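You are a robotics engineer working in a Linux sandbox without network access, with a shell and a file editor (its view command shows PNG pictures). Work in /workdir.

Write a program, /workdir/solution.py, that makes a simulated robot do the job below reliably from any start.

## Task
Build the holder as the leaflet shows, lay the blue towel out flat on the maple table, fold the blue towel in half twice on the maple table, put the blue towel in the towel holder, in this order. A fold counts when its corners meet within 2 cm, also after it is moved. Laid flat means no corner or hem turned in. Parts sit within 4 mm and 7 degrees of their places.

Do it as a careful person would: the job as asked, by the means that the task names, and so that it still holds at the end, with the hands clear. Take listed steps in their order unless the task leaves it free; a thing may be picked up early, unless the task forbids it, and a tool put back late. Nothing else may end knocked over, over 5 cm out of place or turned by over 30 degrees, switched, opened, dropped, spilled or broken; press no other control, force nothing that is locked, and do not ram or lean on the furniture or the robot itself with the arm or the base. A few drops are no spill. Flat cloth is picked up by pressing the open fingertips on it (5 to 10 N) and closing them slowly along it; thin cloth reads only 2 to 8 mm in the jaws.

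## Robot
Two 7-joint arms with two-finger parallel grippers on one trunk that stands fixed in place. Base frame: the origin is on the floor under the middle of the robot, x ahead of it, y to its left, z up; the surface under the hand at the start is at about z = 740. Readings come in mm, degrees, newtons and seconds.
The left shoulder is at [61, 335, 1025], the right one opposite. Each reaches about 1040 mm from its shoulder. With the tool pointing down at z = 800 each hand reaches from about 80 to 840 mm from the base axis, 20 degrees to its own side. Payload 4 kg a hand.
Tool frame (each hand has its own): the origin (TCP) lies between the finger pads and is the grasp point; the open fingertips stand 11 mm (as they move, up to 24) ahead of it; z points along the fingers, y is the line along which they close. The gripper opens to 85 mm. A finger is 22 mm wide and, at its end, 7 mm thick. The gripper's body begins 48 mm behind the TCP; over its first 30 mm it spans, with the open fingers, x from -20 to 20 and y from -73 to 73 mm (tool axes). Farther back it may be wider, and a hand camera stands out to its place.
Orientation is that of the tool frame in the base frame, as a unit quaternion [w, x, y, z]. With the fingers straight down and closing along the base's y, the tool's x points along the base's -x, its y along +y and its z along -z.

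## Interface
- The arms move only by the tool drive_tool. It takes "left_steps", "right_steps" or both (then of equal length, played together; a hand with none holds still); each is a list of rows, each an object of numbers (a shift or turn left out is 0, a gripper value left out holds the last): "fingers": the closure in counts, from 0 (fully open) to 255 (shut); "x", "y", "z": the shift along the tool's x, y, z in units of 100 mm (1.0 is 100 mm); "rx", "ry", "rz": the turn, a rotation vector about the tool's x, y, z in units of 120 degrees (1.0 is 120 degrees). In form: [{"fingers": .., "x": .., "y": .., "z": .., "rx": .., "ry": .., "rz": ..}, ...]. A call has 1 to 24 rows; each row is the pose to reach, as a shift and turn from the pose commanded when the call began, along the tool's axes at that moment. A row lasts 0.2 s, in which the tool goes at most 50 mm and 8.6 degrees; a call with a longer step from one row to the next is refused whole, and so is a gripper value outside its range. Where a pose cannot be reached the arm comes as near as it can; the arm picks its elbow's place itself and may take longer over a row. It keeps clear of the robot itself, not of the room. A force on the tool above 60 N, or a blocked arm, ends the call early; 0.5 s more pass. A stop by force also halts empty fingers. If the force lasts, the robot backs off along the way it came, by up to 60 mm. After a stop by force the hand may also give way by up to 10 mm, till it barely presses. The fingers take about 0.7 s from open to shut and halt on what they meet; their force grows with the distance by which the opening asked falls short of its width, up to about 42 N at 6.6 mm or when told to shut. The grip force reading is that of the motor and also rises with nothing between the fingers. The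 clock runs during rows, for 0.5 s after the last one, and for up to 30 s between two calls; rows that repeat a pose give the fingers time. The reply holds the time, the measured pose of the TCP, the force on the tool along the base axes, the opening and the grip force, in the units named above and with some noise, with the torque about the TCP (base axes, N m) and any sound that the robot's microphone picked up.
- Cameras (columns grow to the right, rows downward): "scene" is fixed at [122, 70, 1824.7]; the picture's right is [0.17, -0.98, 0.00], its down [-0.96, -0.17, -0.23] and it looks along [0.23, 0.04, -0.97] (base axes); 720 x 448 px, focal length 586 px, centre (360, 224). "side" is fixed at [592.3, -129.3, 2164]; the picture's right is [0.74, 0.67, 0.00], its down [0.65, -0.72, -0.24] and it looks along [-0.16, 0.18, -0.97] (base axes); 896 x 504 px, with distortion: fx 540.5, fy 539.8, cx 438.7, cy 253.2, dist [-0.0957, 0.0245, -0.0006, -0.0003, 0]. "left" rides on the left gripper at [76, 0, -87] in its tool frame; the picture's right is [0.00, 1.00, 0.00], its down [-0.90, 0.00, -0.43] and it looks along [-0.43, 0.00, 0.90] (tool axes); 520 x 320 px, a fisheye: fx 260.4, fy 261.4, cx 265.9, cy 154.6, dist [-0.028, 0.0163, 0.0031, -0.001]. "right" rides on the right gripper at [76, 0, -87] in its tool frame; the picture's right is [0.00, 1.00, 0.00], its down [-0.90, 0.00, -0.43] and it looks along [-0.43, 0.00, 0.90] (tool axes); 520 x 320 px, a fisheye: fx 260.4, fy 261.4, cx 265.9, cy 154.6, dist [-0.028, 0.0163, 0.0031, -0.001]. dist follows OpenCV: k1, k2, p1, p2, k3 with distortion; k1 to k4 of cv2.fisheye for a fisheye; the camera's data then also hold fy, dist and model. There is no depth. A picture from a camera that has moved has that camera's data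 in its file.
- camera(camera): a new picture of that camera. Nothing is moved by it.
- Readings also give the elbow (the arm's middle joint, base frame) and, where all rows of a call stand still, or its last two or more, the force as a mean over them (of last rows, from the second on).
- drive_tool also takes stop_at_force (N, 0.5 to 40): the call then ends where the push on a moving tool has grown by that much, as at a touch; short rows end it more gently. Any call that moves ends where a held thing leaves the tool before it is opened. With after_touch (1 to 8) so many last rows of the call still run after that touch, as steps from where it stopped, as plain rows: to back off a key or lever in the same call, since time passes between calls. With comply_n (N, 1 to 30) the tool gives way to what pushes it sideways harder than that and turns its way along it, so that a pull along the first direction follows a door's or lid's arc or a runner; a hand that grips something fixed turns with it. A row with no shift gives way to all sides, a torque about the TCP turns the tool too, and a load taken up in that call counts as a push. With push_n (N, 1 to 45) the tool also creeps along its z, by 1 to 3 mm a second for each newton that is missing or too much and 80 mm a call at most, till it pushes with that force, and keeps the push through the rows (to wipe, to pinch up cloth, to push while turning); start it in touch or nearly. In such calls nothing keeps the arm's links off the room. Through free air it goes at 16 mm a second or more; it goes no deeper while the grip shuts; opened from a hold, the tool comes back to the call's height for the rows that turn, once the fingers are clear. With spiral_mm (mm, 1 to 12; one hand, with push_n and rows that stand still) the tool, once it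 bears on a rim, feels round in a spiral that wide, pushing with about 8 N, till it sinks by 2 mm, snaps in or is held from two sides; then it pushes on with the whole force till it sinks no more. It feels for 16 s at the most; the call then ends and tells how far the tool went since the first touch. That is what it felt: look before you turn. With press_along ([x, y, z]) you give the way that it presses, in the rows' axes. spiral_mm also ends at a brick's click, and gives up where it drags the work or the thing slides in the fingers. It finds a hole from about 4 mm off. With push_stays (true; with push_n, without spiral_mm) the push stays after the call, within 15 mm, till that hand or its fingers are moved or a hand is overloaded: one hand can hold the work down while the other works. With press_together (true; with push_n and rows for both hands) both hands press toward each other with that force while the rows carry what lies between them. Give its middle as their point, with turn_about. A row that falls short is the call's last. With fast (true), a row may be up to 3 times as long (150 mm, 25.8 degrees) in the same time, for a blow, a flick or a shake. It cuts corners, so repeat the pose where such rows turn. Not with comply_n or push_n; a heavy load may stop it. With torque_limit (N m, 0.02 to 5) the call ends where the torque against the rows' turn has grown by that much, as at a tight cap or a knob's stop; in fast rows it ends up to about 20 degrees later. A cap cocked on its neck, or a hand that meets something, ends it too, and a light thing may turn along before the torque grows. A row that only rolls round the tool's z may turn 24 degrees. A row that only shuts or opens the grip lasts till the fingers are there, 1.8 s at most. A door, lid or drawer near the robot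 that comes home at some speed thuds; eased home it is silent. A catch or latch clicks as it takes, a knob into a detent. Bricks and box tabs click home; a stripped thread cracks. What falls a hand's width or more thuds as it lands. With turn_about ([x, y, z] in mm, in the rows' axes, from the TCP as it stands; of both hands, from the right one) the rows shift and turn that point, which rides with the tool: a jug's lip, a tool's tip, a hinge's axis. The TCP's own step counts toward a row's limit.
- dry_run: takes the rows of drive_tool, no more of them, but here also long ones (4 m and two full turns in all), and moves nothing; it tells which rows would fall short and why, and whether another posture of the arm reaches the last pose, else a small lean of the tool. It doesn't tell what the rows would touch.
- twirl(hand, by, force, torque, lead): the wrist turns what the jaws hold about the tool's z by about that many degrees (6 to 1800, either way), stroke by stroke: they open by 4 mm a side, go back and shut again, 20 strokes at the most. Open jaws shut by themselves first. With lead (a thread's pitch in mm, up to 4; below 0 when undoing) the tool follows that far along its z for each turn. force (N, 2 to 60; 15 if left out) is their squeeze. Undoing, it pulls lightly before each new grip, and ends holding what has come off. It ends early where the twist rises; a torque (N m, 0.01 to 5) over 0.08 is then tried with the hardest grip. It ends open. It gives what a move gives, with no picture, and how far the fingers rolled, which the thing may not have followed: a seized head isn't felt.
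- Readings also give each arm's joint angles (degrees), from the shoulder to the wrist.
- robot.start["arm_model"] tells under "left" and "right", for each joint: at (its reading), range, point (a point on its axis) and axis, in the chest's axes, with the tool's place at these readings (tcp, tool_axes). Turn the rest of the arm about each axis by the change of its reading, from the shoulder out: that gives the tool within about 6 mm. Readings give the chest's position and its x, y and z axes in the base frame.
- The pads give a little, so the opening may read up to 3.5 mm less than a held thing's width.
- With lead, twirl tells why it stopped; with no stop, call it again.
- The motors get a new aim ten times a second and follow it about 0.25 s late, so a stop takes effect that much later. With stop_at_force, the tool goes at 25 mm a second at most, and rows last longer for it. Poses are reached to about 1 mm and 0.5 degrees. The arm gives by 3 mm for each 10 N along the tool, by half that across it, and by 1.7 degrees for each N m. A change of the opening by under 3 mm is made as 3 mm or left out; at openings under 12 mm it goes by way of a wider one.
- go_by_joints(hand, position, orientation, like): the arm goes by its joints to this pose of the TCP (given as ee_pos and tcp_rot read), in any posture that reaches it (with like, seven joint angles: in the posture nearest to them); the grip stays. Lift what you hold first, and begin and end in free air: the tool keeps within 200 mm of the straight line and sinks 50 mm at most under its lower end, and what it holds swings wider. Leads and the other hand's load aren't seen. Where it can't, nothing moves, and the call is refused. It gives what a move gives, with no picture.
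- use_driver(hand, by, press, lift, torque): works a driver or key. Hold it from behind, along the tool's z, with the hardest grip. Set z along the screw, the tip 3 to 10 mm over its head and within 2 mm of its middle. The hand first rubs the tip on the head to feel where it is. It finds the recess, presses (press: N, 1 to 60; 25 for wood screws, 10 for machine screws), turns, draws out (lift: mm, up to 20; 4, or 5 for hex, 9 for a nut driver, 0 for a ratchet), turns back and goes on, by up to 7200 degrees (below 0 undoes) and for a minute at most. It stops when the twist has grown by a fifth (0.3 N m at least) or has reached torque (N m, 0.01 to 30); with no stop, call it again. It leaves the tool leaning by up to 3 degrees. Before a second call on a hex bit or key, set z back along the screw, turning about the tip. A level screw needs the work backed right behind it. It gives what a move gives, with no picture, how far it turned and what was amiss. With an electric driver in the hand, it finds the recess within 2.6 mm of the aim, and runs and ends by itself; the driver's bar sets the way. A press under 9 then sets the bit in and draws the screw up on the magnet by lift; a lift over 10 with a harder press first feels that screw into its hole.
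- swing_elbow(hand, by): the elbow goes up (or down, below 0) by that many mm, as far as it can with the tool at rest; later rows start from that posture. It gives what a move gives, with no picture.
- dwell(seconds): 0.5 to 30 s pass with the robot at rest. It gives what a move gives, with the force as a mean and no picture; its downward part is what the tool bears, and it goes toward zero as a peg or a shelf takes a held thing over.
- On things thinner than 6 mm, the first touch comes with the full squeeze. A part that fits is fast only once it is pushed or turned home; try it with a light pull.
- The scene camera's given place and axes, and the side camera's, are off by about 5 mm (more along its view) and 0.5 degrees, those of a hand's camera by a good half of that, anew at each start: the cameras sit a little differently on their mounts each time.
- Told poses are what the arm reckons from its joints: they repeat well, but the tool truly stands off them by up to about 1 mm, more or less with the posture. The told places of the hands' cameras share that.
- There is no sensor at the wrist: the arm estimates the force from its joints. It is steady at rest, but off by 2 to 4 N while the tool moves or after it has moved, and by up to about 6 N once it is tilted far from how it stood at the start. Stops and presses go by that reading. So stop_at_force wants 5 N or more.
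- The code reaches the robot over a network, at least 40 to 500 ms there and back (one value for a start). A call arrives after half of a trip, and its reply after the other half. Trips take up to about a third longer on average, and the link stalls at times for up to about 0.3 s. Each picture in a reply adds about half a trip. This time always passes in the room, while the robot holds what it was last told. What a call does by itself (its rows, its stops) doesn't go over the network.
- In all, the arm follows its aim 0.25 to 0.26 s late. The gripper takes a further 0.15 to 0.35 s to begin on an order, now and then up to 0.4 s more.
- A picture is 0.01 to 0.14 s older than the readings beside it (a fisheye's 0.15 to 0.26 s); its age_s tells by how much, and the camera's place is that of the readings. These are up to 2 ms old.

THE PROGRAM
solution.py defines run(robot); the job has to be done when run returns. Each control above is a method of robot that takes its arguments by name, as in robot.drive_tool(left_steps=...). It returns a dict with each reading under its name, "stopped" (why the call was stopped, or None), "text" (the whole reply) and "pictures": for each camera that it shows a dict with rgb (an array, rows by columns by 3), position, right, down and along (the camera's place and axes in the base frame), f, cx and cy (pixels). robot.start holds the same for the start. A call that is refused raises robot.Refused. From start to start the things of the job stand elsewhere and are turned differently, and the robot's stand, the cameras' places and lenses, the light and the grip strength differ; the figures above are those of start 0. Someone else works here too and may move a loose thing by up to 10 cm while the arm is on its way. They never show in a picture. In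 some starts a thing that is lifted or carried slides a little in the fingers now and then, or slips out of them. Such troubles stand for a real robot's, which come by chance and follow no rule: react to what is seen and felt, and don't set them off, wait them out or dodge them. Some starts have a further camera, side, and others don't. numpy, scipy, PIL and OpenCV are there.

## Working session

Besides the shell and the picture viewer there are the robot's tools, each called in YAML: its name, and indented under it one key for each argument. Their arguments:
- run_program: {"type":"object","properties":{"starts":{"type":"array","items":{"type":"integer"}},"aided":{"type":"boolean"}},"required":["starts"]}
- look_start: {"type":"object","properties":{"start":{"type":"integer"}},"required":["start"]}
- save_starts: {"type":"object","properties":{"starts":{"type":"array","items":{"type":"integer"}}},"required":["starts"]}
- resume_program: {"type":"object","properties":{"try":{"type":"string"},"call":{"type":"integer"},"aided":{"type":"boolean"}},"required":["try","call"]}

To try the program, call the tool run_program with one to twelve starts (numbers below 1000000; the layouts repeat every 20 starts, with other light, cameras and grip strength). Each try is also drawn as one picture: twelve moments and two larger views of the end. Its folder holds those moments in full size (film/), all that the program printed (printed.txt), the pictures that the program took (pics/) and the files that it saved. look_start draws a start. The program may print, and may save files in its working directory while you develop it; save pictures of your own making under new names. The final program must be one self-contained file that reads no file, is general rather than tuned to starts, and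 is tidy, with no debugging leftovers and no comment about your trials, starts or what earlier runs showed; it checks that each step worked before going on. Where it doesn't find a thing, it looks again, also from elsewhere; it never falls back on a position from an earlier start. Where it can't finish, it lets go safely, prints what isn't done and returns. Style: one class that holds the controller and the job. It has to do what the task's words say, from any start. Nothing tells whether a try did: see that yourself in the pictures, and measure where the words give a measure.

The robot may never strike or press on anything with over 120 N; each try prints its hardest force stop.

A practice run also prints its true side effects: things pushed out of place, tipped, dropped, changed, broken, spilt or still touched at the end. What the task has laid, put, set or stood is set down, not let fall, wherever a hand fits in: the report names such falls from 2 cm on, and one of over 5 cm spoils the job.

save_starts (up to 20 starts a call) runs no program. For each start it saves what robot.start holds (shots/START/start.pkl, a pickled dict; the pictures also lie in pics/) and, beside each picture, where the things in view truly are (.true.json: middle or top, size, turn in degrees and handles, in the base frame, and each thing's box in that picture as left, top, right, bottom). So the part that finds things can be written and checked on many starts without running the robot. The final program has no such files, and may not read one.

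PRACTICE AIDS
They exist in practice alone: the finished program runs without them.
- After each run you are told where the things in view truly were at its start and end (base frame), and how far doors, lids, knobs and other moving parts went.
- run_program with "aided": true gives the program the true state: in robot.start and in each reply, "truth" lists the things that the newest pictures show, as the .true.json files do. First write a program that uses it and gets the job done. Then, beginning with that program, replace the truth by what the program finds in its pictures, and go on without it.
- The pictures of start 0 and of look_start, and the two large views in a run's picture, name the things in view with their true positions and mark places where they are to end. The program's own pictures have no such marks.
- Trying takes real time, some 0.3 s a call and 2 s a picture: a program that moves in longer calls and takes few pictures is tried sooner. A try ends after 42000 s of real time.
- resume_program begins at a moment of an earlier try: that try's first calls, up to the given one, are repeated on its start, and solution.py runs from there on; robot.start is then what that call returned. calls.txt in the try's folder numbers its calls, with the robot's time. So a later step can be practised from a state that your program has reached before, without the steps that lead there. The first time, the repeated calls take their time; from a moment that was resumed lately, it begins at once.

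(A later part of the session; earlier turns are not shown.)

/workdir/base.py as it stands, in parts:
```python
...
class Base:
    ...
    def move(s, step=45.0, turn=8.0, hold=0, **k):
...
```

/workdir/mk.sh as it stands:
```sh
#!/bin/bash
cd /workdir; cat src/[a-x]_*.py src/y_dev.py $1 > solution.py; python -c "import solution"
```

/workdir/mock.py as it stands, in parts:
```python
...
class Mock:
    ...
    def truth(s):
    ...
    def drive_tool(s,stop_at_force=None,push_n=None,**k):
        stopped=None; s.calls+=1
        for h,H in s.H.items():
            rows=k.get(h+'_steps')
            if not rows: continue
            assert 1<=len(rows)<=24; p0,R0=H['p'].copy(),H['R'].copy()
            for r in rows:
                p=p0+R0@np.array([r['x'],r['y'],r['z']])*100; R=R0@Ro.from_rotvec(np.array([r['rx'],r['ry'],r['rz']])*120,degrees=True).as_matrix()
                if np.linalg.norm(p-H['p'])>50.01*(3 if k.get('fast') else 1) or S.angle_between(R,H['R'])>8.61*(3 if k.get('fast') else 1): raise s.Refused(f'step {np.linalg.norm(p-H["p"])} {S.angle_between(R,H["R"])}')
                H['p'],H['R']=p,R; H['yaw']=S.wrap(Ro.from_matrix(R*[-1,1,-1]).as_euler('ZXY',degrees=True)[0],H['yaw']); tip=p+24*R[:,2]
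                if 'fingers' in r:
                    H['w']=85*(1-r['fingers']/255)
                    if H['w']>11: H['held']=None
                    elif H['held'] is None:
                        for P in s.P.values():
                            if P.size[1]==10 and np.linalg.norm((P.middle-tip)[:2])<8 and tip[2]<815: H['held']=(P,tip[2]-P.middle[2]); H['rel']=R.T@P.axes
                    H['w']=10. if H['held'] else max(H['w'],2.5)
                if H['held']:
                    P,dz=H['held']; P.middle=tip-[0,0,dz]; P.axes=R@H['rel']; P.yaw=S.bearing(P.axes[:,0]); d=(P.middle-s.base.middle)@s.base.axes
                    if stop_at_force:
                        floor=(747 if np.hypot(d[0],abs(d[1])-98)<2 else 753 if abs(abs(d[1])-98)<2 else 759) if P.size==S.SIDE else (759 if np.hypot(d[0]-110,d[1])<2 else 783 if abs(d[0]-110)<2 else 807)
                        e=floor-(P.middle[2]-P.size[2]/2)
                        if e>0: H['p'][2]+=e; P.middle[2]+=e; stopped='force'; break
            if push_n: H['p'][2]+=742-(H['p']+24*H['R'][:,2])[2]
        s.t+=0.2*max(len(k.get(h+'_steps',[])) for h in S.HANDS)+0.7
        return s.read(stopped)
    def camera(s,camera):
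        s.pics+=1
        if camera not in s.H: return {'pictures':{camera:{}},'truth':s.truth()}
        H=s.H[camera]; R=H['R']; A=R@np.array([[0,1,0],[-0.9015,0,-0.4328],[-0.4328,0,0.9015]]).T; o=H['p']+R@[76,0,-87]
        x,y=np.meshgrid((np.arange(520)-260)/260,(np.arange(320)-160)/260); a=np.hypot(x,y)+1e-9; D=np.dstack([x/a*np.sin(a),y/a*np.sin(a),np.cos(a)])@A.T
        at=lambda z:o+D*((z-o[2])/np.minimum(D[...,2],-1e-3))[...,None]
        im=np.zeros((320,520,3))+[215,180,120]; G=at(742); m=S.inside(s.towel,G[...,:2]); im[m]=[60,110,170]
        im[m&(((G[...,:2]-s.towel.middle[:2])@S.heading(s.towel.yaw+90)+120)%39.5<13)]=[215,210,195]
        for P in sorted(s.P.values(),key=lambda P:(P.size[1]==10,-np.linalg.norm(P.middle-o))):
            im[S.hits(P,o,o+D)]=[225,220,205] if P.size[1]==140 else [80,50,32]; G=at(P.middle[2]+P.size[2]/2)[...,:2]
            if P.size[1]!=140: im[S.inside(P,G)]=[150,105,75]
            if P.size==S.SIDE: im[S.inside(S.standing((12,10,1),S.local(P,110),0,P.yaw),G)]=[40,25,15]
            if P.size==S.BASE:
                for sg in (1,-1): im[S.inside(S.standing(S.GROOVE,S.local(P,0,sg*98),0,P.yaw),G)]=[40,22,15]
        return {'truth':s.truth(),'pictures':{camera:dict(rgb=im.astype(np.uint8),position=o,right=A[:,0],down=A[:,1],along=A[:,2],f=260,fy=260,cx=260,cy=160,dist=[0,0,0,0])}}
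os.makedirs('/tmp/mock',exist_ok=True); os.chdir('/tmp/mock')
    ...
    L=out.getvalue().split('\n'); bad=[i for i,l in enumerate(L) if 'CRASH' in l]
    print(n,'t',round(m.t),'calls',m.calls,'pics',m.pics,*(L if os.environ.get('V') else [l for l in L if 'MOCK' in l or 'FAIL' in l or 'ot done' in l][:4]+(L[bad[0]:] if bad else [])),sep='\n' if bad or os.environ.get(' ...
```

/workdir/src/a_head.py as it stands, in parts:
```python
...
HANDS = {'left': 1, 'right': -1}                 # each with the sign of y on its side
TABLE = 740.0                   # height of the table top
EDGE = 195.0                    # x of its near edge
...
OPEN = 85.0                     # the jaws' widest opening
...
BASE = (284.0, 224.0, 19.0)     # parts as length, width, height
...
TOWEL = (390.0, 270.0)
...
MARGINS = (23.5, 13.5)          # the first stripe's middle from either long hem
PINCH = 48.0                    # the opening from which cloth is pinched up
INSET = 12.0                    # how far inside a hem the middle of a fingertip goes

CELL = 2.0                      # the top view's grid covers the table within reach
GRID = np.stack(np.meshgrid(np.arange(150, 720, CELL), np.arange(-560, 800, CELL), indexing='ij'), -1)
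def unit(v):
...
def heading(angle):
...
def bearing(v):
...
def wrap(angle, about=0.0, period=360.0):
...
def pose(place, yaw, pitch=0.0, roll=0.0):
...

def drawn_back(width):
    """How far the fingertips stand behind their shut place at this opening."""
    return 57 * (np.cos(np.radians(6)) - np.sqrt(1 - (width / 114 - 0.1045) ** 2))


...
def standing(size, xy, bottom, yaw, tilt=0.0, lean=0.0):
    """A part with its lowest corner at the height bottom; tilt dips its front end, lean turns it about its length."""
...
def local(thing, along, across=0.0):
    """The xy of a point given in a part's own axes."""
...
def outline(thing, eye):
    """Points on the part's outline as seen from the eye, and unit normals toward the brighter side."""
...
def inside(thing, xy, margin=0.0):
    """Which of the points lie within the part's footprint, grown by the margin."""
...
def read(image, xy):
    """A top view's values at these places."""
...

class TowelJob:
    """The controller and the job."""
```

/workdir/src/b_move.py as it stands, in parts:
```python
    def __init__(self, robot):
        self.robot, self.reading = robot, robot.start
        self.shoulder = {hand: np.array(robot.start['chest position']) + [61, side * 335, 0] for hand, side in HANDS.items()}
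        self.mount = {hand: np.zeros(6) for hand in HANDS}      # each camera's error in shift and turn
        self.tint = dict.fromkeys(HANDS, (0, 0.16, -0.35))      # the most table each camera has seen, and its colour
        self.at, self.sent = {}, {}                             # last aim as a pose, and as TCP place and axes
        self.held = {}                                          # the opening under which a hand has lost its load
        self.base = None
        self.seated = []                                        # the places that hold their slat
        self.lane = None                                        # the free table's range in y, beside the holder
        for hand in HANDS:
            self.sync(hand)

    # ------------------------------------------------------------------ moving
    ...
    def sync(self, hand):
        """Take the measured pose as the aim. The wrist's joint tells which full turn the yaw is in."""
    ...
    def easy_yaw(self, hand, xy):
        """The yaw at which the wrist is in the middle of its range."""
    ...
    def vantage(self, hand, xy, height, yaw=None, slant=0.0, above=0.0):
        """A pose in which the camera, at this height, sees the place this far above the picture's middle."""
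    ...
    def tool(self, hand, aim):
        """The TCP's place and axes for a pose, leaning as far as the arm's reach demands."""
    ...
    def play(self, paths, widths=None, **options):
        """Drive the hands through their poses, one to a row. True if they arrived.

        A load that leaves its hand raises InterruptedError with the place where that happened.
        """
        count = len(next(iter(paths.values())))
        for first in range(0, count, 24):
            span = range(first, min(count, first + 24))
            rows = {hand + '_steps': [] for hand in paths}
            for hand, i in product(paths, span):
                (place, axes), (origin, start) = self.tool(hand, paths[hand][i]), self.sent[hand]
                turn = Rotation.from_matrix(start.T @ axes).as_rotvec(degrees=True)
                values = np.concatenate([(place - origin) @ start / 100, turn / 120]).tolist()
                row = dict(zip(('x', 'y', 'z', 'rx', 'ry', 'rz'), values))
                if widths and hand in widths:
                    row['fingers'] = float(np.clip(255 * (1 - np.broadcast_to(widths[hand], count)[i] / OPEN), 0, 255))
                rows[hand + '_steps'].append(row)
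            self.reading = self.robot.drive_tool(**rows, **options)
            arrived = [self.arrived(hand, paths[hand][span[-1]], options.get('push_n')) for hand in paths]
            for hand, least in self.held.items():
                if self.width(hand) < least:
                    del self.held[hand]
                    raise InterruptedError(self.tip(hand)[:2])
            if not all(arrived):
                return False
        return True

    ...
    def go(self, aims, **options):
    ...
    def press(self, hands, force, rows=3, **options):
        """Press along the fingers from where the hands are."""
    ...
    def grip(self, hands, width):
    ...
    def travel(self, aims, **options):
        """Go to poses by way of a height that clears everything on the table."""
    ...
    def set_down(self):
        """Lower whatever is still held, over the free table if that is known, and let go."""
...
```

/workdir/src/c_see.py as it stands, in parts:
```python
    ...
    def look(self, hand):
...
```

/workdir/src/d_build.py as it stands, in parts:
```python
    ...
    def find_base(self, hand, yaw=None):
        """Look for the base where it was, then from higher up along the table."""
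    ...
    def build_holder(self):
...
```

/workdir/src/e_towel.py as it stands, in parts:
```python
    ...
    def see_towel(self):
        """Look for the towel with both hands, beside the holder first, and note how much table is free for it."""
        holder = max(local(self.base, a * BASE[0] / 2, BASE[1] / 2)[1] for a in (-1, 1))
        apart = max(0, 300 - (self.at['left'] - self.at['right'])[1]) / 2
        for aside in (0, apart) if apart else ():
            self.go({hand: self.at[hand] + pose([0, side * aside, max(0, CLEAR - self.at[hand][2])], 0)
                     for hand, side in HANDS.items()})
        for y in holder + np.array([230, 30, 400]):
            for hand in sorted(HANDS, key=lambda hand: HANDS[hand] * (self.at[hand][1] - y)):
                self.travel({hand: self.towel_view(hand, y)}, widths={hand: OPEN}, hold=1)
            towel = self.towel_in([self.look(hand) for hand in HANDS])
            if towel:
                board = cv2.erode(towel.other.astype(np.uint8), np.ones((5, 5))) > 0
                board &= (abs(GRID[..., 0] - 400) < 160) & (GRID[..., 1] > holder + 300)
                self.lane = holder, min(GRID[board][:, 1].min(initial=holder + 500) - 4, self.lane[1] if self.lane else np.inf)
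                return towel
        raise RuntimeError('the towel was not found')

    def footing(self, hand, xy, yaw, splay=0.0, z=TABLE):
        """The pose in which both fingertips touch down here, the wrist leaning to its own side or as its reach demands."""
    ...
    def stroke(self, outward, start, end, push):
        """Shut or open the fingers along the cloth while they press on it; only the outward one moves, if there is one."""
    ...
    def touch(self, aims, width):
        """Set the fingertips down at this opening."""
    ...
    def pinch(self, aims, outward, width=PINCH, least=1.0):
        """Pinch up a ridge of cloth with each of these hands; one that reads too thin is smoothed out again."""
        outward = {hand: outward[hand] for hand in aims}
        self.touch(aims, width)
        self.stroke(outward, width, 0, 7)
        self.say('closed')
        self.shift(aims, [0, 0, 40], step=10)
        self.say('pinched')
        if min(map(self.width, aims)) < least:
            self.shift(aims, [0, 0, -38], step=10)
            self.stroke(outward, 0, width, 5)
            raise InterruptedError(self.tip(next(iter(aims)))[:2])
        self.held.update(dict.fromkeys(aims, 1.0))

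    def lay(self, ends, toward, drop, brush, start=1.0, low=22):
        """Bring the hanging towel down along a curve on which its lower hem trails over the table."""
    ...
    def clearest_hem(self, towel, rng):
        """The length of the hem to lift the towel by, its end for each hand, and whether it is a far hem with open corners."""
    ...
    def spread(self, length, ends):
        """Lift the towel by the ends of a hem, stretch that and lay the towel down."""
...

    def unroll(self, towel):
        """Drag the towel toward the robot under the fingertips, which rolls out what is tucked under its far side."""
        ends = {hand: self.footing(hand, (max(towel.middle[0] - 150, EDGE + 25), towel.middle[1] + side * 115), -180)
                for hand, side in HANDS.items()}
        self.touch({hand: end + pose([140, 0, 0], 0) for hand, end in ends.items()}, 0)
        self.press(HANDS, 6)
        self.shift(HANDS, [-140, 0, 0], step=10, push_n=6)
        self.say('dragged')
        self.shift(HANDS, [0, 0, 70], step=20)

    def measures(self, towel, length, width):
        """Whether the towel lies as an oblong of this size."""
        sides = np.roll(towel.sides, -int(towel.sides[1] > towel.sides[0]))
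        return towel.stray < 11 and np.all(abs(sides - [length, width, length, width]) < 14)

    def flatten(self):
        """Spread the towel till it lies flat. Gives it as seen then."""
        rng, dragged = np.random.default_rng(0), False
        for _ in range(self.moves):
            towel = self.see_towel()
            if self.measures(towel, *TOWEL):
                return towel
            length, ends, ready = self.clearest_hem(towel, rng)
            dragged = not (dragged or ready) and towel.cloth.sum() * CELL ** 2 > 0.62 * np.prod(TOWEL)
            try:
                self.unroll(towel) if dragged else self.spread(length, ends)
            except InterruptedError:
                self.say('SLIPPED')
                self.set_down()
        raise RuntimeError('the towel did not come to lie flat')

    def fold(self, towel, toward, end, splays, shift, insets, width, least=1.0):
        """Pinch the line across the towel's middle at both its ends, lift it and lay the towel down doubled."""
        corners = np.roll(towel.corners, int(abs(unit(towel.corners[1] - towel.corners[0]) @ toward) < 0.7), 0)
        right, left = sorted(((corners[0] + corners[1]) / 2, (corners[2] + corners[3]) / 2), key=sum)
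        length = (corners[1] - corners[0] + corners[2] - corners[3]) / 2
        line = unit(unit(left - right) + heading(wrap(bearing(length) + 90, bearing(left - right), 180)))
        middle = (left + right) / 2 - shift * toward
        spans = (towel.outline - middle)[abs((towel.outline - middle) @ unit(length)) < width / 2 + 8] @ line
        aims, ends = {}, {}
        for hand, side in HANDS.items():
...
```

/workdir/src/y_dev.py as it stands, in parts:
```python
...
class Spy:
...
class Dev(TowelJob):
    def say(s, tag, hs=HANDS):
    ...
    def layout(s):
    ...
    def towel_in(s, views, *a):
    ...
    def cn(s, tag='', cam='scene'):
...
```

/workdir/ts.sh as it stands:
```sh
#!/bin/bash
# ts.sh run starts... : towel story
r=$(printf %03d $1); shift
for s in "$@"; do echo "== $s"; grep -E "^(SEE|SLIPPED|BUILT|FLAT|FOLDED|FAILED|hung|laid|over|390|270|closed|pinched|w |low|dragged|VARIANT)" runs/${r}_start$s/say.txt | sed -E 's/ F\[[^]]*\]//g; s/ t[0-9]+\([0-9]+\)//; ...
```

```bash
cd /workdir; grep -n "def stow" -A32 runs/046_start108/solution.py; cat runs/057_start128/printed.txt; cat runs/056_start128/printed.txt; cat runs/055_start128/printed.txt
```

```text
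1084:    def stow(self, towel, outward):
1085-        """Pinch all layers at one end of the folded towel and lay it into the holder from the open end."""
1086-        hand, toward, drop = 'right', heading(self.base.yaw), TOWEL[0] / 2 - PINCH - 10
1087-        edge = max((towel.corners + np.roll(towel.corners, -1, 0)) / 2, key=lambda middle: middle @ outward)
1088-        outward = unit(edge - towel.middle)
1089-        xy, place = edge - (PINCH / 2 + 10) * outward, local(self.base, 20)
1090-        turn = wrap(self.base.yaw - bearing(outward))
1091-        yaw = wrap(self.base.yaw + 90, (self.easy_yaw(hand, place) + self.easy_yaw(hand, xy) + turn) / 2, 180)
1092-        end = self.footing(hand, place, yaw, z=TABLE + BASE[2] + 3)
1093-        self.use(hand)
1094-        self.pinch({hand: self.footing(hand, xy, yaw - turn)}, {hand: (0, 0)})
1095-        self.shift([hand], [0, 0, drop + 55], step=20)
1096-        self.cn('hung')
1097-        self.go({hand: end + pose([*(-100 * toward), drop + 85], 0)}, step=22, ease=True)
1098-        self.cn('over')
1099-        self.lay({hand: end}, toward, drop, 45)
1100-        self.cn('laid')
1101-        self.unpinch({hand: end}, {hand: toward})
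1102-
1103-    def measures(self, towel, length, width):
1104-        """Whether the towel lies as an oblong of this size."""
1105-        sides = np.roll(towel.sides, -int(towel.sides[1] > towel.sides[0]))
1106-        return towel.stray < 11 and np.all(abs(sides - [length, width, length, width]) < 14)
1107-
1108-
1109-import pickle, time, sys
1110-np.set_printoptions(precision=1, suppress=True, linewidth=200)
1111-class Spy:
1112-    def __init__(s, robot):
1113-        s.r = robot; s.start = robot.start; s.n = 0; s.calls = 0; s.truth = robot.start.get('truth'); s.T = time.time(); s.last = None
1114-        if 'left_ee_pos' not in s.start or 'chest position' not in s.start: s.start = s.dwell(seconds=0.5)
1115-    def camera(s, camera):
1116-        r = s.r.camera(camera=camera); s.n += 1; s.calls += 1; c = dict(r['pictures'][camera])
SEE p2 stray 10 sides [195. 134. 192. 140.] mid [418. 130.] | open 0.26 top 769 L 9 21 S 5 15 D 21 7 [[376,22,3],[379,25,5],[363,38,1],[376,31,2]] 
closed  r: [415.5 156.8 744.4] w9.2
pinched  r: [415.2 156.  778.2] w5.5
hung open 0.08 top 962 L 7 27 S 7 21 D 21 12 [[375,148,93],[379,144,97],[358,158,87],[378,154,91]] 
low  r: [404.6 130.3 765.9] w5.5
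low open 0.15 top 799 L 5 14 S 4 18 D 16 6 [[318,177,4],[321,179,5],[324,192,1],[322,174,2]] 
low  r: [389.2 130.5 748. ] w5.5
.. open 0.15 top 782 L 7 17 S 2 16 D 18 7 [[307,181,4],[308,182,5],[320,193,1],[313,179,2]] 
low  r: [432.  131.  734.1] w75.7
.. open 0.23 top 773 L 8 18 S 2 14 D 19 7 [[318,183,2],[319,184,3],[334,194,1],[326,182,2]] 
SEE p4 stray 10 sides [136. 199. 136. 173.] mid [410. 127.] | open 0.24 top 773 L 8 19 S 2 16 D 21 8 [[317,182,2],[318,184,3],[334,194,1],[325,181,2]] 
closed  r: [426.4 128.4 743.6] w8.7
pinched  r: [423.5 126.5 776.5] w7.1
hung open 0.07 top 953 L 5 20 S 4 18 D 17 7 [[406,189,110],[403,188,112],[410,196,95],[409,185,109]] 
low  r: [400.  124.  765.4] w6.4
low open 0.13 top 804 L 3 12 S 3 14 D 11 4 [[337,66,4],[339,64,5],[330,58,1],[340,67,3]] 
low  r: [403.1 109.7 751.8] w6.9
.. open 0.12 top 794 L 5 9 S 10 14 D 10 10 [[331,66,5],[336,58,3],[327,58,1],[336,68,4]] 
low  r: [397.3 148.5 732.7] w83.5
.. open 0.15 top 784 L 8 13 S 13 12 D 5 18 [[326,61,3],[332,50,1],[322,59,1],[329,68,3]] 
SEE p6 stray 9 sides [137. 110. 137. 109.] mid [393. 100.] | open 0.16 top 784 L 7 13 S 14 10 D 4 18 [[325,61,3],[331,49,1],[322,59,1],[328,67,3]] 

SEE p2 stray 10 sides [194. 134. 193. 140.] mid [418. 130.] | open 0.26 top 769 L 9 21 S 5 15 D 21 7 [[376,22,3],[379,25,5],[363,38,1],[376,31,2]] 
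closed  r: [413.1 173.8 743.7] w6.4
pinched  r: [411.9 171.3 777.2] w6.0
hung open 0.08 top 977 L 12 30 S 18 8 D 18 22 [[352,158,89],[366,157,101],[347,175,87],[351,170,92]] 
low  r: [414.2 130.3 766. ] w6.0
low open 0.18 top 801 L 11 15 S 15 5 D 15 11 [[302,190,3],[316,185,6],[314,199,1],[312,195,3]] 
low  r: [399.1 131.2 748.9] w6.4
low  r: [440.3 129.5 731.4] w82.3
SEE p4 stray 11 sides [133. 196. 133. 205.] mid [396. 127.] | open 0.26 top 773 L 26 23 S 10 5 D 30 18 [[292,186,1],[301,182,4],[321,193,1],[318,189,2]] 
closed  r: [451.6 129.  743.8] w10.8
pinched  r: [449.5 126.7 777.2] w6.4
hung open 0.07 top 993 L 22 18 S 21 5 D 24 13 [[435,189,84],[437,191,105],[453,196,99],[449,193,101]] 
low  r: [399.7 140.2 766.2] w6.0
low open 0.19 top 804 L 24 10 S 21 6 D 29 4 [[336,13,1],[334,34,5],[328,41,1],[333,37,2]] 
low  r: [400.7 127.5 753.8] w6.4
low  r: [400.  157.  734.6] w71.3
SEE p6 stray 11 sides [131. 138. 140. 170.] mid [396.  94.] | open 0.21 top 786 L 24 10 S 21 6 D 29 5 [[337,15,1],[334,35,5],[329,43,1],[334,39,2]] 

SEE p2 stray 9 sides [132. 398. 136. 398.] mid [409. 123.] | open 0.51 top 759 L 398 389 S 11 8 D 396 391 [[355,-78,1],[347,-71,1],[346,318,5],[353,320,1]] 
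closed  l: [459.9 118.2 747.1] w8.5 r: [359.9 120.1 742.8] w5.3
pinched  l: [460.2 119.6 783.1] w3.7 r: [359.4 118.  777. ] w5.3
hung open 0.06 top 957 L 13 24 S 9 13 D 23 17 [[363,115,15],[364,113,24],[353,134,22],[364,128,17]] 
low  l: [461.6 199.4 756.2] w3.9 r: [360.6 203.3 752.2] w5.3
low open 0.22 top 785 L 9 22 S 5 15 D 21 7 [[364,38,3],[368,41,5],[352,55,1],[365,47,2]] 
SEE p4 stray 10 sides [195. 134. 193. 140.] mid [418. 130.] | open 0.26 top 769 L 9 21 S 5 15 D 21 7 [[376,22,3],[379,25,5],[363,38,1],[376,31,2]] 
FOLDED 
closed  l: [340.6 559.4 960.9] w85.1 r: [407.9 215.9 743.9] w3.2
pinched  l: [340.8 559.4 960.8] w85.1 r: [406.9 212.6 776.1] w2.3
hung open 0.12 top 988 L 91 18 S 74 151 D 88 136 [[416,194,1],[372,228,50],[356,236,50],[499,232,1]] 
w  r: [400.3 200.6 750.1] w2.3
SEE p6 stray 17 sides [208. 119. 187. 118.] mid [399. 108.] | open 0.24 top 788 L 70 9 S 80 141 D 74 148 [[416,70,1],[354,19,2],[355,28,1],[452,130,2]] 
```

```bash
cd /workdir; grep -n "def fold" -A28 runs/048_start128/solution.py; grep -n "^def run" -A25 runs/048_start128/solution.py; ./ts.sh 52 140 141 142 143 144 145 146 148 151 | sed -E 's/\[\[.*//; s/#[0-9]+ ?//g' | awk '/^==/{n=0} n++<5' | cut -c1-260
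```

```text
1129:    def fold(self, towel, toward, end, spots, least):
1130-        """Pinch the line across the towel's middle at these distances from its ends, lift it and lay the towel down doubled."""
1131-        corners = np.roll(towel.corners, int(abs(unit(towel.corners[1] - towel.corners[0]) @ toward) < 0.7), 0)
1132-        right, left = sorted(((corners[0] + corners[1]) / 2, (corners[2] + corners[3]) / 2), key=sum)
1133-        length = (corners[1] - corners[0] + corners[2] - corners[3]) / 2
1134-        line = unit(unit(left - right) + heading(wrap(bearing(length) + 90, bearing(left - right), 180)))
1135-        offsets = {hand: HANDS[hand] * (np.linalg.norm(left - right) / 2 - inset) for hand, inset in spots.items()}
1136-        splay = np.clip((260 - np.ptp(list(offsets.values()))) / 6, 0, 20) * (len(spots) - 1)
1137-        aims, ends = {}, {}
1138-        for hand, offset in offsets.items():
1139-            xy = (left + right) / 2 + offset * line
1140-            yaw = wrap(bearing(-HANDS[hand] * line), self.easy_yaw(hand, xy), 180 * len(spots))
1141-            aims[hand] = self.footing(hand, xy, yaw, splay)
1142-            ends[hand] = self.footing(hand, end + offset * toward[::-1], 90 * round(yaw / 90), splay)
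1143-            if toward[1] and splay:
1144-                aims[hand][4] = ends[hand][4] = splay
1145-                aims[hand][2] = ends[hand][2] = TABLE + 11 * np.sin(np.radians(splay))
1146-        drop = (np.linalg.norm(length) - PINCH) / 2
1147-        self.pinch(aims, dict.fromkeys(aims, (0, 0)), PINCH, least)
1148-        self.shift(aims, [0, 0, drop - 15], step=20)
1149-        self.cn('hung')
1150-        self.lay(ends, toward, drop, 70, low=8)
1151-        self.say('low')
1152-        self.grip(aims, 30)
1153-        self.shift(aims, [0, 0, 70], step=20)
1154-
1155-    def relay(self, towel, outward, along, width, inset, moving):
1156-        hand = 'right'
1157-        edge = max((towel.corners + np.roll(towel.corners, -1, 0)) / 2, key=lambda middle: middle @ outward)
1228:def run(robot):
1229-    J = Dev(Spy(robot)); k = J.layout(); J.say(f'layout {k}', []); J.moves = 6
1230-    try:
1231-        J.calibrate('right'); J.calibrate('left'); open('mount.txt', 'w').write(repr({h: m.tolist() for h, m in J.mount.items()}))
1232-        t = J.flatten(); J.say('FLAT', [])
1233-        J.fold(t, np.array([1., 0]), np.array([465, t.middle[1]]), {'left': 13.5, 'right': 13.5}, 1.0); t = J.see_towel()
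1234-        spots = {'right': 68} if k % 2 else {'left': 13, 'right': 28}
1235-        if k % 2: J.use('right')
1236-        J.say(f'VARIANT {spots}', [])
1237-        J.fold(t, np.array([0, 1.]), np.array([t.middle[0], np.mean(J.lane) + 95]), spots, 1.0); t = J.see_towel()
1238-        J.say('FOLDED', [])
1239-        V = [(True, 48, 14, 0), (False, 32, 10, 0), (True, 32, 14, 0), (False, 48, 18, 1)]
1240-        for i in range(3):
1241-            v = V[(k // 2 + i) % 4]; J.say(f'VARIANT {v}', [])
1242-            try: J.relay(t, np.array([0, 1.]), *v)
1243-            except InterruptedError: J.say('SLIPPED'); J.set_down()
1244-            t = J.see_towel()
1245-    except (RuntimeError, InterruptedError) as e: J.say(f'FAILED {e!r}'); print('FAILED', e)
== 140
SEE p13 stray 41 sides [158 244 107 222] | open 0.27 top 811 L 96 171 S 103 196 D 272 68 
270.0 [366 298] 0.40 [466 144] 1.00 ; closed w85.2 w5.2; pinched w85.2 w2.4; closed w5.2 w2.4; pinched w3.2 w2.4; SEE p15 stray 7 sides [216 392 223 377] | open 0.79 top 771 L 395 360 S 173 214 D 428 418 
390.0 [520 350] 0.95 [496 -40] 1.00 ; closed w2.8 w2.8; pinched w2.8 w2.8; SEE p17 stray 7 sides [269 393 277 394] | open 0.99 top 752 L 391 388 S 269 268 D 473 473 
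FLAT ; closed w13.2 w2.4; pinched w13.2 w2.0; hung open 0.16 top 893 L 387 385 S 85 19 D 395 382 
== 143
SEE p13 stray 33 sides [158 214 122 224] | open 0.27 top 811 L 96 171 S 103 196 D 272 68 
270.0 [362 296] 0.40 [468 142] 1.00 ; closed w85.2 w5.5; pinched w85.2 w2.4; closed w2.4 w2.4; pinched w2.4 w2.4; SEE p15 stray 9 sides [214 392 245 382] | open 0.81 top 772 L 397 349 S 197 241 D 451 411 
390.0 [512 348] 0.93 [502 -42] 1.00 ; closed w2.4 w6.0; pinched w2.4 w2.4; SEE p17 stray 6 sides [270 391 277 394] | open 1.0 top 750 L 390 388 S 268 272 D 476 472 
FLAT ; closed w2.4 w1.9; pinched w2.4 w1.9; hung open 0.15 top 891 L 394 387 S 25 12 D 400 381 
== 146
SEE p12 stray 33 sides [159 234 110 220] | open 0.27 top 811 L 96 171 S 103 196 D 272 68 
270.0 [364 296] 0.40 [468 144] 1.00 ; closed w85.2 w6.3; pinched w85.2 w2.4; closed w6.9 w2.4; pinched w2.4 w2.4; SEE p14 stray 10 sides [228 387 245 382] | open 0.84 top 771 L 389 341 S 202 252 D 449 406 
390.0 [522 362] 1.00 [510 -22] 1.00 ; closed w5.7 w3.6; pinched w2.4 w3.3; SEE p16 stray 7 sides [272 389 274 389] | open 0.99 top 750 L 386 390 S 268 267 D 475 467 
FLAT ; closed w2.4 w8.1; pinched stopped w2.4 w0.0; FAILED InterruptedError(array([404.5, 359 ])) w47.7 w48.9
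== 148
SEE p13 stray 33 sides [160 227 114 222] | open 0.27 top 811 L 96 171 S 103 196 D 272 68 
270.0 [362 246] 0.40 [468 94] 1.00 ; closed w85.1 w2.2; pinched w85.1 w2.2; closed w5.2 w2.2; pinched w2.2 w2.2; SEE p15 stray 15 sides [201 397 220 342] | open 0.72 top 786 L 395 302 S 163 231 D 409 382 
390.0 [508 308] 0.93 [486 -80] 1.00 ; closed w2.2 w2.2; pinched w2.2 w2.2; SEE p17 stray 6 sides [269 391 276 389] | open 0.99 top 749 L 394 389 S 267 270 D 478 472 
FLAT ; closed w6.7 w2.2; pinched w2.2 w2.2; hung open 0.13 top 891 L 391 387 S 38 17 D 403 376 
== 151
SEE p13 stray 39 sides [223 162 241 106] | open 0.27 top 811 L 96 171 S 103 196 D 272 68 
270.0 [346 300] 0.40 [468 142] 1.00 ; closed w85.1 w2.5; pinched w85.1 w2.5; closed w5.6 w2.5; pinched w2.5 w2.5; SEE p15 stray 15 sides [279 389 262 387] | open 0.94 top 765 L 386 373 S 260 261 D 467 454 
390.0 [526 242] 1.00 [ 526 -142] 0.86 ; closed w2.5 w2.5; pinched w2.5 w2.5; SEE p17 stray 10 sides [261 375 278 395] | open 0.94 top 770 L 372 382 S 243 270 D 452 460 
dragged w0.0 w0.0; SEE p19 stray 35 sides [401 229 379 236] | open 0.8 top 768 L 370 378 S 231 232 D 444 435 
```

```bash
cd /workdir; for s in 128 129 130 131 132 133 134 135 136 137 138 139; do echo == $s; grep -A7 "^FLAT" runs/048_start$s/say.txt | grep -E "^(SEE|pinched)" | sed -E 's/ F\[[^]]*\]//g; s/ t[0-9]+\([0-9]+\)//; s/ +/ /g; s/ [lr]: \[[^]]*\]//g' | cut -c1-200 | head -3; done; cat tc.py
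```

```text
== 128
pinched #87 w2.3 w2.3
SEE p19 stray 10 sides [132. 398. 135. 398.] mid [409. 123.] | open 0.51 top 759 L 398 389 S 11 8 D 396 391 [[355,-78,1],[347,-71,1],[346,318,5],[353,320,1]] #99 
== 129
== 130
pinched #87 w2.8 w2.5
SEE p19 stray 12 sides [397. 134. 395. 135.] mid [409. 144.] | open 0.5 top 758 L 398 389 S 10 10 D 398 389 [[352,-57,1],[347,-48,2],[350,341,11],[350,341,1]] #99 
== 131
pinched #99 w2.4 w2.4
SEE p21 stray 11 sides [136. 392. 135. 400.] mid [409. 151.] | open 0.5 top 757 L 397 392 S 9 9 D 400 389 [[351,-49,1],[347,-41,1],[346,351,9],[350,348,1]] #111 
== 132
pinched #89 w2.4 w2.4
SEE p19 stray 9 sides [396. 132. 393. 134.] mid [407. 157.] | open 0.5 top 759 L 395 385 S 13 10 D 394 386 [[354,-44,1],[345,-35,1],[346,350,10],[351,351,1]] #101 
== 133
pinched #87 w2.4 w2.4
SEE p19 stray 10 sides [400. 130. 396. 132.] mid [407. 260.] | open 0.51 top 759 L 399 392 S 10 11 D 399 392 [[352,59,1],[346,66,4],[350,458,12],[350,458,1]] #99 
== 134
pinched #87 w2.4 w2.4
SEE p19 stray 10 sides [133. 398. 133. 391.] mid [410. 157.] | open 0.5 top 761 L 395 386 S 12 12 D 395 386 [[353,-40,1],[345,-31,1],[355,355,13],[354,355,1]] #99 
== 135
pinched #92 w2.9 w2.4
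SEE p21 stray 13 sides [133. 400. 136. 395.] mid [408. 92.] | open 0.51 top 760 L 398 379 S 20 12 D 396 381 [[355,-110,1],[352,-93,12],[347,286,12],[351,288,1]] #104 
== 136
pinched #87 w2.5 w3.2
SEE p19 stray 8 sides [132. 390. 133. 398.] mid [408. 172.] | open 0.5 top 757 L 399 386 S 7 10 D 393 392 [[348,-28,1],[346,-21,2],[347,365,7],[352,371,1]] #99 
== 137
pinched #87 w2.8 w2.4
SEE p19 stray 13 sides [131. 395. 136. 401.] mid [409. 239.] | open 0.5 top 760 L 398 392 S 12 10 D 402 388 [[355,36,1],[349,46,1],[345,438,6],[353,434,1]] #99 
== 138
== 139
pinched #87 w2.4 w2.4
SEE p19 stray 8 sides [132. 394. 133. 393.] mid [407. 210.] | open 0.5 top 758 L 392 386 S 10 13 D 393 385 [[346,14,1],[339,21,1],[349,407,13],[353,406,1]] #99 
from vt import *
ns=build('a_head','b_move','c_see'); globals().update(ns)
def job(run=None,st=None):
    J=TowelJob.__new__(TowelJob); J.tint=dict.fromkeys(HANDS,(0,0.16,-0.35)); J.mount={h:np.zeros(6) for h in HANDS}
    try: J.mount={h:np.array(m) for h,m in eval(open(f'runs/{run:03d}_start{st}/mount.txt').read()).items()}
    except Exception: pass
    return J
def top(view,rgb,z=742,xr=(170,640),yr=(-170,450),k=1.0):
    X,Y=np.meshgrid(np.arange(xr[1],xr[0],-1/k),np.arange(yr[1],yr[0],-1/k),indexing='ij')
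    return sample(view,rgb,np.dstack([X,Y,np.full(X.shape,z)]))
def show(J,views,rgbs,t,z=742,xr=(170,640),yr=(-170,450),k=1.0,true=None):
    X,Y=np.meshgrid(np.arange(xr[1],xr[0],-1/k),np.arange(yr[1],yr[0],-1/k),indexing='ij'); P=np.dstack([X,Y,np.full(X.shape,z)])
    W=[(sample(v,v.free,P)>0.99)*unit(v.place-P)[...,2]**30 for v in views]
    im=(sum(w[...,None]*sample(v,r[...,::-1].copy(),P) for v,r,w in zip(views,rgbs,W))/(sum(W)+1e-30)[...,None]).astype(np.uint8).copy()
    px=lambda p:(int(round((yr[1]-p[1])*k)),int(round((xr[1]-p[0])*k)))
    if t is not None:
        if t.stray<25: cv2.polylines(im,[np.array([px(p) for p in t.corners])],True,(0,255,255),1)
        for c in own_corners(t):
            if c.score<0.1: continue
            cv2.line(im,px(c.xy),px(c.xy+34*c.hems[0]),(0,0,255),1); cv2.line(im,px(c.xy),px(c.xy+42*c.hems[1]),(0,255,0),1)
            cv2.putText(im,f"{c.score*100:.0f}",px(c.xy-14*(c.hems[0]+c.hems[1])+[-4,14]),0,0.45,(0,0,0),1,cv2.LINE_AA)
        cv2.putText(im,f'stray {t.stray:.0f} '+' '.join(f'{d:.0f}' for d in np.linalg.norm(t.corners-np.roll(t.corners,1,0),axis=1)),(4,14),0,0.45,(0,0,0),1,cv2.LINE_AA)
    for p in (true if true is not None else []): cv2.circle(im,px(p),3,(255,0,255),1)
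    return im
```

```bash
cd /workdir; cp -r src old/src_057 2>/dev/null; python - <<'EOF'
import re
def sub(f, a, b):
    s = open(f).read(); assert s.count(a) == 1, (f, a, s.count(a)); open(f, 'w').write(s.replace(a, b))
B, E, A = 'src/b_move.py', 'src/e_towel.py', 'src/a_head.py'
sub(B, """        self.tint = dict""", """        self.calibrated = set()
        self.tint = dict""")
sub(B, """            for hand, i in product(paths, span):
                (place, axes), (origin, start) = self.tool(hand, paths[hand][i]), self.sent[hand]
                turn""", """            last = dict(self.sent)
            for hand, i in product(paths, span):
                origin, start = self.sent[hand]
                place, axes = last[hand] = one_row(*last[hand], *self.tool(hand, paths[hand][i]))
                turn""")
sub(A, """def drawn_back(width):""", '''def one_row(origin, start, place, axes):
    """The place and axes, or as much of the way to them as one row may go."""
    shift, turn = place - origin, Rotation.from_matrix(start.T @ axes).as_rotvec(degrees=True)
    share = 1 / max(1, np.linalg.norm(shift) / 49.5, np.linalg.norm(turn) / 8.5)
    return origin + share * shift, start @ Rotation.from_rotvec(share * turn, degrees=True).as_matrix()


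def drawn_back(width):''')
sub(A, """PINCH = 48.0                    # the opening from which cloth is pinched up
""", """STRIP, PACKET = (390.0, 135.0), (195.0, 135.0)      # the towel folded once and twice
PINCH, WIDE = 48.0, 82.0        # the openings from which one layer, or all layers, are pinched up
""")
sub(E, """                self.lane = holder, min(GRID[board][:, 1].min(initial=holder + 500) - 4, self.lane[1] if self.lane else np.inf)
""", """                limit = GRID[board][:, 1].min(initial=self.lane[1] if self.lane else holder + 500)
                self.lane = holder, max(limit, holder + 430)
""")
sub(E, """        self.shift(aims, [0, 0, 40], step=10)
""", """        self.shift(aims, [0, 0, 4], hold=2)
        self.shift(aims, [0, 0, 36], step=10)
""")
s = open(E).read()
s = s[:s.index('    def unroll(self')] + '''    def unroll(self, towel):
        """Drag the towel toward the robot under the fingertips, which rolls out what is tucked under its far side."""
        way = min(140, towel.outline[:, 0].min() - EDGE - 10)
        self.touch({hand: self.footing(hand, towel.middle + [-10, side * 115], -180) for hand, side in HANDS.items()}, 0)
        self.press(HANDS, 6)
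        self.shift(HANDS, [-way, 0, 0], step=10, push_n=6)
        self.say('dragged')
        self.shift(HANDS, [0, 0, 70], step=20)

    def open_out(self, towel, attempt):
        """Make one move toward a flat towel."""
        length, ends, ready = self.clearest_hem(towel, np.random.default_rng(attempt))
        roomy = towel.outline[:, 0].min() > EDGE + 70
        self.dragged = not (self.dragged or ready) and roomy and towel.cloth.sum() * CELL ** 2 > 0.62 * np.prod(TOWEL)
        self.unroll(towel) if self.dragged else self.spread(length, ends)

    def fold(self, towel, toward, end, width, shift, insets, splays, least):
        """Pinch the line across the towel's middle at both its ends, lift it and lay the towel down doubled."""
        corners = np.roll(towel.corners, int(abs(unit(towel.corners[1] - towel.corners[0]) @ toward) < 0.7), 0)
        right, left = sorted(((corners[0] + corners[1]) / 2, (corners[2] + corners[3]) / 2), key=sum)
        length = (corners[1] - corners[0] + corners[2] - corners[3]) / 2
        line = unit(unit(left - right) + heading(wrap(bearing(length) + 90, bearing(left - right), 180)))
        middle = (left + right) / 2 - shift * toward
        spans = (towel.outline - middle)[abs((towel.outline - middle) @ unit(length)) < width / 2 + 8] @ line
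        aims, ends = {}, {}
        for (hand, side), inset, splay in zip(HANDS.items(), insets, splays):
            offset, z = np.mean(spans[side * spans > 0]) - side * inset, TABLE + 11 * np.sin(np.radians(splay))
            xy = middle + offset * line
            yaw = wrap(bearing(-side * line), self.easy_yaw(hand, xy))
            aims[hand] = pose([*xy, z], yaw, splay)
            ends[hand] = pose([*(end + offset * abs(toward[::-1])), z], 90 * round(yaw / 90), splay)
        drop = (np.linalg.norm(length) - width) / 2
        self.pinch(aims, dict.fromkeys(aims, (0, 0)), width, least)
        self.shift(aims, [0, 0, drop - 15], step=20)
        self.cn('hung')
        self.lay(ends, toward, drop, 70, low=8)
        self.say('low'); self.cn('low')
        self.grip(aims, 30)
        if width > PINCH:
            self.shift(aims, [0, 0, 10], step=10)
            self.shift(aims, [*(45 * toward), 10], step=10)
        self.shift(aims, [0, 0, 70], step=20)

    def fold_lengthwise(self, towel):
        self.fold(towel, np.array([1, 0]), np.array([465, np.mean(self.lane)]), PINCH, 2.5, (13.5, 13.5), (0, 0), 1.0)

    def fold_across(self, towel):
        self.fold(towel, np.array([0, 1]), np.array([towel.middle[0], np.mean(self.lane) + 85]), WIDE, 8, (15, 18), (28, 0), 1.0)

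    def stow(self, towel):
        """Pinch all layers near the crease and lay the packet into the holder, its hems trailing toward the open end."""
        hand, flap = 'right', 26
        self.find_base(hand)
        toward, drop = heading(self.base.yaw), PACKET[0] - WIDE - flap
        crease = max((towel.corners + np.roll(towel.corners, -1, 0)) / 2, key=lambda middle: middle[1])
        way = unit(crease - towel.middle)
        xy, place = crease - (flap + WIDE / 2) * way, local(self.base, -20)
        turn = wrap(self.base.yaw - bearing(way))
        yaw = wrap(self.base.yaw + 90, (self.easy_yaw(hand, place) + self.easy_yaw(hand, xy) + turn) / 2, 180)
        end = self.footing(hand, place, yaw, z=TABLE + BASE[2] + 4)
        self.pinch({hand: self.footing(hand, xy, yaw - turn)}, {hand: (0, 0)}, WIDE, 4.0)
        self.shift([hand], [0, 0, drop + 60], step=20)
        self.cn('hung')
        self.go({hand: end + pose([*(-(drop + 25) * toward), drop + 80], 0)}, step=22, ease=True)
        self.cn('over')
        self.lay({hand: end}, toward, drop, 25)
        self.say('low', [hand]); self.cn('low')
        self.held = {}
        self.go({hand: end + pose([*(-15 * toward), 3], 0)}, step=6)
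        self.stroke({hand: toward}, 0, WIDE, 4)
        self.say('opened', [hand])
        self.shift([hand], [0, 0, 70], step=20)

    def see_stowed(self):
        """The towel as it shows from above the holder."""
        views = []
        for along in (-40, 40):
            self.travel({'right': self.vantage('right', local(self.base, along), 1100, self.base.yaw - 180, 0, 14)},
                        widths={'right': OPEN}, hold=1)
            views.append(self.look('right'))
        return self.towel_in(views, TABLE + BASE[2] + 6)

    def pack_towel(self):
        """Flatten the towel, fold it twice and stow it, going on from how it is seen to lie after each move."""
        folds = 0
        for attempt in range(self.moves):
            towel = self.see_towel()
            try:
                if measures(towel, TOWEL, 11):
                    self.say('FLAT', [])
                    folds = 1
                    self.fold_lengthwise(towel)
                elif folds >= 1 and measures(towel, STRIP, 17):
                    self.say('STRIP', [])
                    folds = 2
                    self.fold_across(towel)
                elif folds == 2 and measures(towel, PACKET, 17):
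                    self.say('PACKET', [])
                    self.stow(towel)
                    self.say('STOWED', [])
                    return self.see_stowed()
                else:
                    folds = 0
                    self.open_out(towel, attempt)
            except InterruptedError:
                self.say('SLIPPED')
                self.set_down()
        raise RuntimeError('the towel did not come to lie right')
'''
open(E, 'w').write(s)
sub(A, """class TowelJob:""", '''def measures(towel, size, stray):
    """Whether the towel lies as an oblong of this size, from which its outline strays by no more than this."""
    sides = np.roll(towel.sides, -int(towel.sides[1] > towel.sides[0]))
    return towel.stray < stray and np.all(abs(sides - [*size, *size]) < stray + 3)


class TowelJob:''')
sub(B, """        for hand in HANDS:
            self.sync(hand)
""", """        self.dragged = False                                    # whether the last move dragged the towel
        for hand in HANDS:
            self.sync(hand)
""")
EOF
cat > e43.py <<'EOF'
def run(robot):
    J = Dev(Spy(robot)); k = J.layout(); J.say(f'layout {k}', []); J.moves = 8
    try:
        try: J.build_holder(); J.say('BUILT', []); J.find_base('right')
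        finally: open('mount.txt', 'w').write(repr({h: m.tolist() for h, m in J.mount.items()}))
        J.pack_towel()
    except (RuntimeError, InterruptedError, robot.Refused) as e: J.say(f'FAILED {e!r}'); print('FAILED', e)
EOF
./mk.sh e43.py; rm -f /tmp/mock/say.txt; time python mock.py 8; tail -30 /tmp/mock/say.txt | cut -c1-200
```

```text
8 t 460 calls 221 pics 60    MOCK lean left 2 [282. 296. 902.] 98    MOCK lean left 2 [282. 296. 902.] 115    MOCK lean left 2 [282. 296. 902.] 132    MOCK lean left 2 [282. 296. 902.] 149
low open 0.27 top 811 L 96 171 S 103 196 D 272 68 [[458,-4,1],[402,83,1],[352,247,1],[470,91,1]] #187 t321(16) 
SEE p38 stray 2 sides [273. 390. 273. 390.] mid [390.  86.] | open 0.27 top 811 L 96 171 S 103 196 D 272 68 [[458,-4,1],[402,83,1],[352,247,1],[470,91,1]] #195 t333(16) 
FLAT #195 t333(16) 
closed #200 t343(16)  l: [393.8 267.1 742. ] F[0, 0, 0] w2.5 r: [381.3 -95.5 742. ] F[0, 0, 0] w2.5
pinched #202 t346(16)  l: [393.8 267.1 779.9] F[0, 0, 0] w2.5 r: [381.3 -95.5 779.9] F[0, 0, 0] w2.5
hung open 0.27 top 811 L 96 171 S 103 196 D 272 68 [[458,-4,1],[402,83,1],[352,247,1],[470,91,1]] #203 t348(16) 
low #206 t355(16)  l: [465.  295.9 748. ] F[0, 0, 0] w2.5 r: [465. -67. 748.] F[0, 0, 0] w2.5
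low open 0.27 top 811 L 96 171 S 103 196 D 272 68 [[458,-4,1],[402,83,1],[352,247,1],[470,91,1]] #206 t355(16) 
SEE p40 stray 2 sides [273. 390. 273. 390.] mid [390.  86.] | open 0.27 top 811 L 96 171 S 103 196 D 272 68 [[458,-4,1],[402,83,1],[352,247,1],[470,91,1]] #214 t367(17) 
FLAT #214 t367(17) 
closed #219 t377(17)  l: [393.8 267.1 742. ] F[0, 0, 0] w2.5 r: [381.3 -95.5 742. ] F[0, 0, 0] w2.5
pinched #221 t380(17)  l: [393.8 267.1 779.9] F[0, 0, 0] w2.5 r: [381.3 -95.5 779.9] F[0, 0, 0] w2.5
hung open 0.27 top 811 L 96 171 S 103 196 D 272 68 [[458,-4,1],[402,83,1],[352,247,1],[470,91,1]] #222 t382(17) 
low #225 t389(17)  l: [465.  295.9 748. ] F[0, 0, 0] w2.5 r: [465. -67. 748.] F[0, 0, 0] w2.5
low open 0.27 top 811 L 96 171 S 103 196 D 272 68 [[458,-4,1],[402,83,1],[352,247,1],[470,91,1]] #225 t389(17) 
SEE p42 stray 2 sides [273. 390. 273. 390.] mid [390.  86.] | open 0.27 top 811 L 96 171 S 103 196 D 272 68 [[458,-4,1],[402,83,1],[352,247,1],[470,91,1]] #233 t401(17) 
FLAT #233 t401(17) 
closed #238 t411(17)  l: [393.8 267.1 742. ] F[0, 0, 0] w2.5 r: [381.3 -95.5 742. ] F[0, 0, 0] w2.5
pinched #240 t414(17)  l: [393.8 267.1 779.9] F[0, 0, 0] w2.5 r: [381.3 -95.5 779.9] F[0, 0, 0] w2.5
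hung open 0.27 top 811 L 96 171 S 103 196 D 272 68 [[458,-4,1],[402,83,1],[352,247,1],[470,91,1]] #241 t416(17) 
low #244 t423(18)  l: [465.  295.9 748. ] F[0, 0, 0] w2.5 r: [465. -67. 748.] F[0, 0, 0] w2.5
low open 0.27 top 811 L 96 171 S 103 196 D 272 68 [[458,-4,1],[402,83,1],[352,247,1],[470,91,1]] #244 t423(18) 
SEE p44 stray 2 sides [273. 390. 273. 390.] mid [390.  86.] | open 0.27 top 811 L 96 171 S 103 196 D 272 68 [[458,-4,1],[402,83,1],[352,247,1],[470,91,1]] #252 t434(18) 
FLAT #252 t434(18) 
closed #257 t445(18)  l: [393.8 267.1 742. ] F[0, 0, 0] w2.5 r: [381.3 -95.5 742. ] F[0, 0, 0] w2.5
pinched #259 t448(18)  l: [393.8 267.1 779.9] F[0, 0, 0] w2.5 r: [381.3 -95.5 779.9] F[0, 0, 0] w2.5
hung open 0.27 top 811 L 96 171 S 103 196 D 272 68 [[458,-4,1],[402,83,1],[352,247,1],[470,91,1]] #260 t449(18) 
low #263 t457(18)  l: [465.  295.9 748. ] F[0, 0, 0] w2.5 r: [465. -67. 748.] F[0, 0, 0] w2.5
low open 0.27 top 811 L 96 171 S 103 196 D 272 68 [[458,-4,1],[402,83,1],[352,247,1],[470,91,1]] #263 t457(18) 
FAILED RuntimeError('the towel did not come to lie right') #265 t460(18)  l: [465.  295.9 818. ] F[0, 0, 0] w30.000000000000007 r: [465. -67. 818.] F[0, 0, 0] w30.000000000000007
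real	0m18.491s
user	0m20.634s
sys	0m1.228s
```

```bash
cd /workdir; python - <<'EOF'
s = open('mock.py').read()
s = s.replace("            if push_n: H['p'][2]+=", """            if h=='right' and abs(H['w']-30)<0.1 and H['p'][2]<780 and 'fingers' in rows[0]:
                m=(s.H['left']['p']+H['p'])[:2]/2
                s.towel=S.standing((392,135,2),m-[56,0],740,90) if s.towel.size[1]>200 else S.standing((195,135,2),m-[0,75],740,90)
            if push_n and h=='right' and s.towel.size[0]<200 and S.inside(s.base,H['p'][:2]): s.towel=S.standing((195,135,2),S.local(s.base,-18),760,s.base.yaw)
            if push_n: H['p'][2]+=20*S.inside(s.base,H['p'][:2])+""")
s = s.replace("max(H['w'],2.5)", "max(H['w'],2.5 if s.towel.size[0]>200 else 6)")
s = s.replace("        return {'truth':s.truth(),'pictures':{camera:dict", "        if s.towel.middle[2]>755: im[S.inside(s.towel,at(765)[...,:2])]=[60,110,170]\n        return {'truth':s.truth(),'pictures':{camera:dict")
s = s.replace("if 'MOCK' in l or 'FAIL' in l or 'ot done' in l][:4]", "if 'MOCK' in l or 'FAIL' in l or 'ot done' in l][:8]")
open('mock.py','w').write(s)
EOF
rm -f /tmp/mock/say.txt; (python mock.py 0 1 2 3 4 5 6 7 8 9 & python mock.py 10 11 12 13 14 15 16 17 18 19; wait) | sed 's/ *MOCK//g'
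```

```text
0 t 315 calls 146 pics 44 lean left 2 [282. 338. 902.] 98 lean right -5 [ 259. -238.  954.] 136 lean right 2 [ 259. -238.  899.] 137
1 t 318 calls 146 pics 44 lean left 2 [283. 340. 901.] 98 lean right 2 [ 275. -172.  954.] 136
2 t 316 calls 146 pics 44 lean left 2 [282. 332. 902.] 98 lean right -3 [ 241. -183.  954.] 136
3 t 319 calls 146 pics 44 lean left 2 [282. 341. 902.] 98 lean right -2 [ 255. -186.  954.] 136
4 t 315 calls 146 pics 43 lean left 2 [283. 349. 901.] 97 lean right -3 [ 286. -263.  954.] 135 lean right -4 [ 280. -284.  954.] 136 lean right 3 [ 280. -284.  899.] 137
5 t 314 calls 145 pics 43 lean left 2 [282. 335. 902.] 97 lean right -7 [ 246. -253.  954.] 135 lean right 0 [ 246. -253.  899.] 136
6 t 313 calls 145 pics 43 lean left 2 [282. 356. 902.] 97 lean right -5 [ 264. -244.  954.] 135 lean right 2 [ 264. -244.  899.] 136
7 t 315 calls 146 pics 44 lean left 2 [282. 338. 902.] 98 lean right -7 [ 221. -203.  954.] 136 lean right 0 [ 221. -203.  899.] 137
8 t 317 calls 146 pics 44 lean left 2 [282. 296. 902.] 98 lean right -5 [ 253. -231.  954.] 136 lean right 2 [ 253. -231.  899.] 137
9 t 316 calls 146 pics 44 lean left 2 [282. 337. 902.] 98 lean right -2 [ 269. -221.  954.] 136
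10 t 316 calls 146 pics 44 lean left 2 [282. 322. 902.] 98 lean right -2 [ 269. -220.  954.] 136
11 t 315 calls 146 pics 44 lean left 2 [282. 334. 902.] 98 lean right -8 [ 229. -228.  954.] 136 lean right -1 [ 229. -228.  899.] 137
12 t 316 calls 146 pics 44 lean left 2 [282. 333. 902.] 98 lean right -7 [ 246. -250.  954.] 136 lean right 0 [ 246. -250.  899.] 137
13 t 324 calls 150 pics 47
14 t 315 calls 146 pics 44 lean left 2 [282. 333. 902.] 98 lean right -6 [ 223. -200.  954.] 136 lean right 1 [ 223. -200.  899.] 137
15 t 315 calls 146 pics 44 lean left 3 [282. 272. 902.] 98 lean right -9 [ 235. -250.  954.] 136 lean right -1 [ 235. -250.  899.] 137
16 t 318 calls 146 pics 44 lean left 2 [283. 349. 901.] 98 lean right 0 [ 263. -175.  954.] 136
17 t 323 calls 150 pics 47 lean right 3 [ 243. -128.  954.] 140
18 t 319 calls 147 pics 44 lean left 2 [282. 316. 902.] 99 lean right -8 [ 222. -218.  954.] 137 lean right -1 [ 222. -218.  899.] 138
19 t 315 calls 146 pics 44 lean left 2 [282. 377. 902.] 98 lean right 1 [ 254. -156.  954.] 136
```

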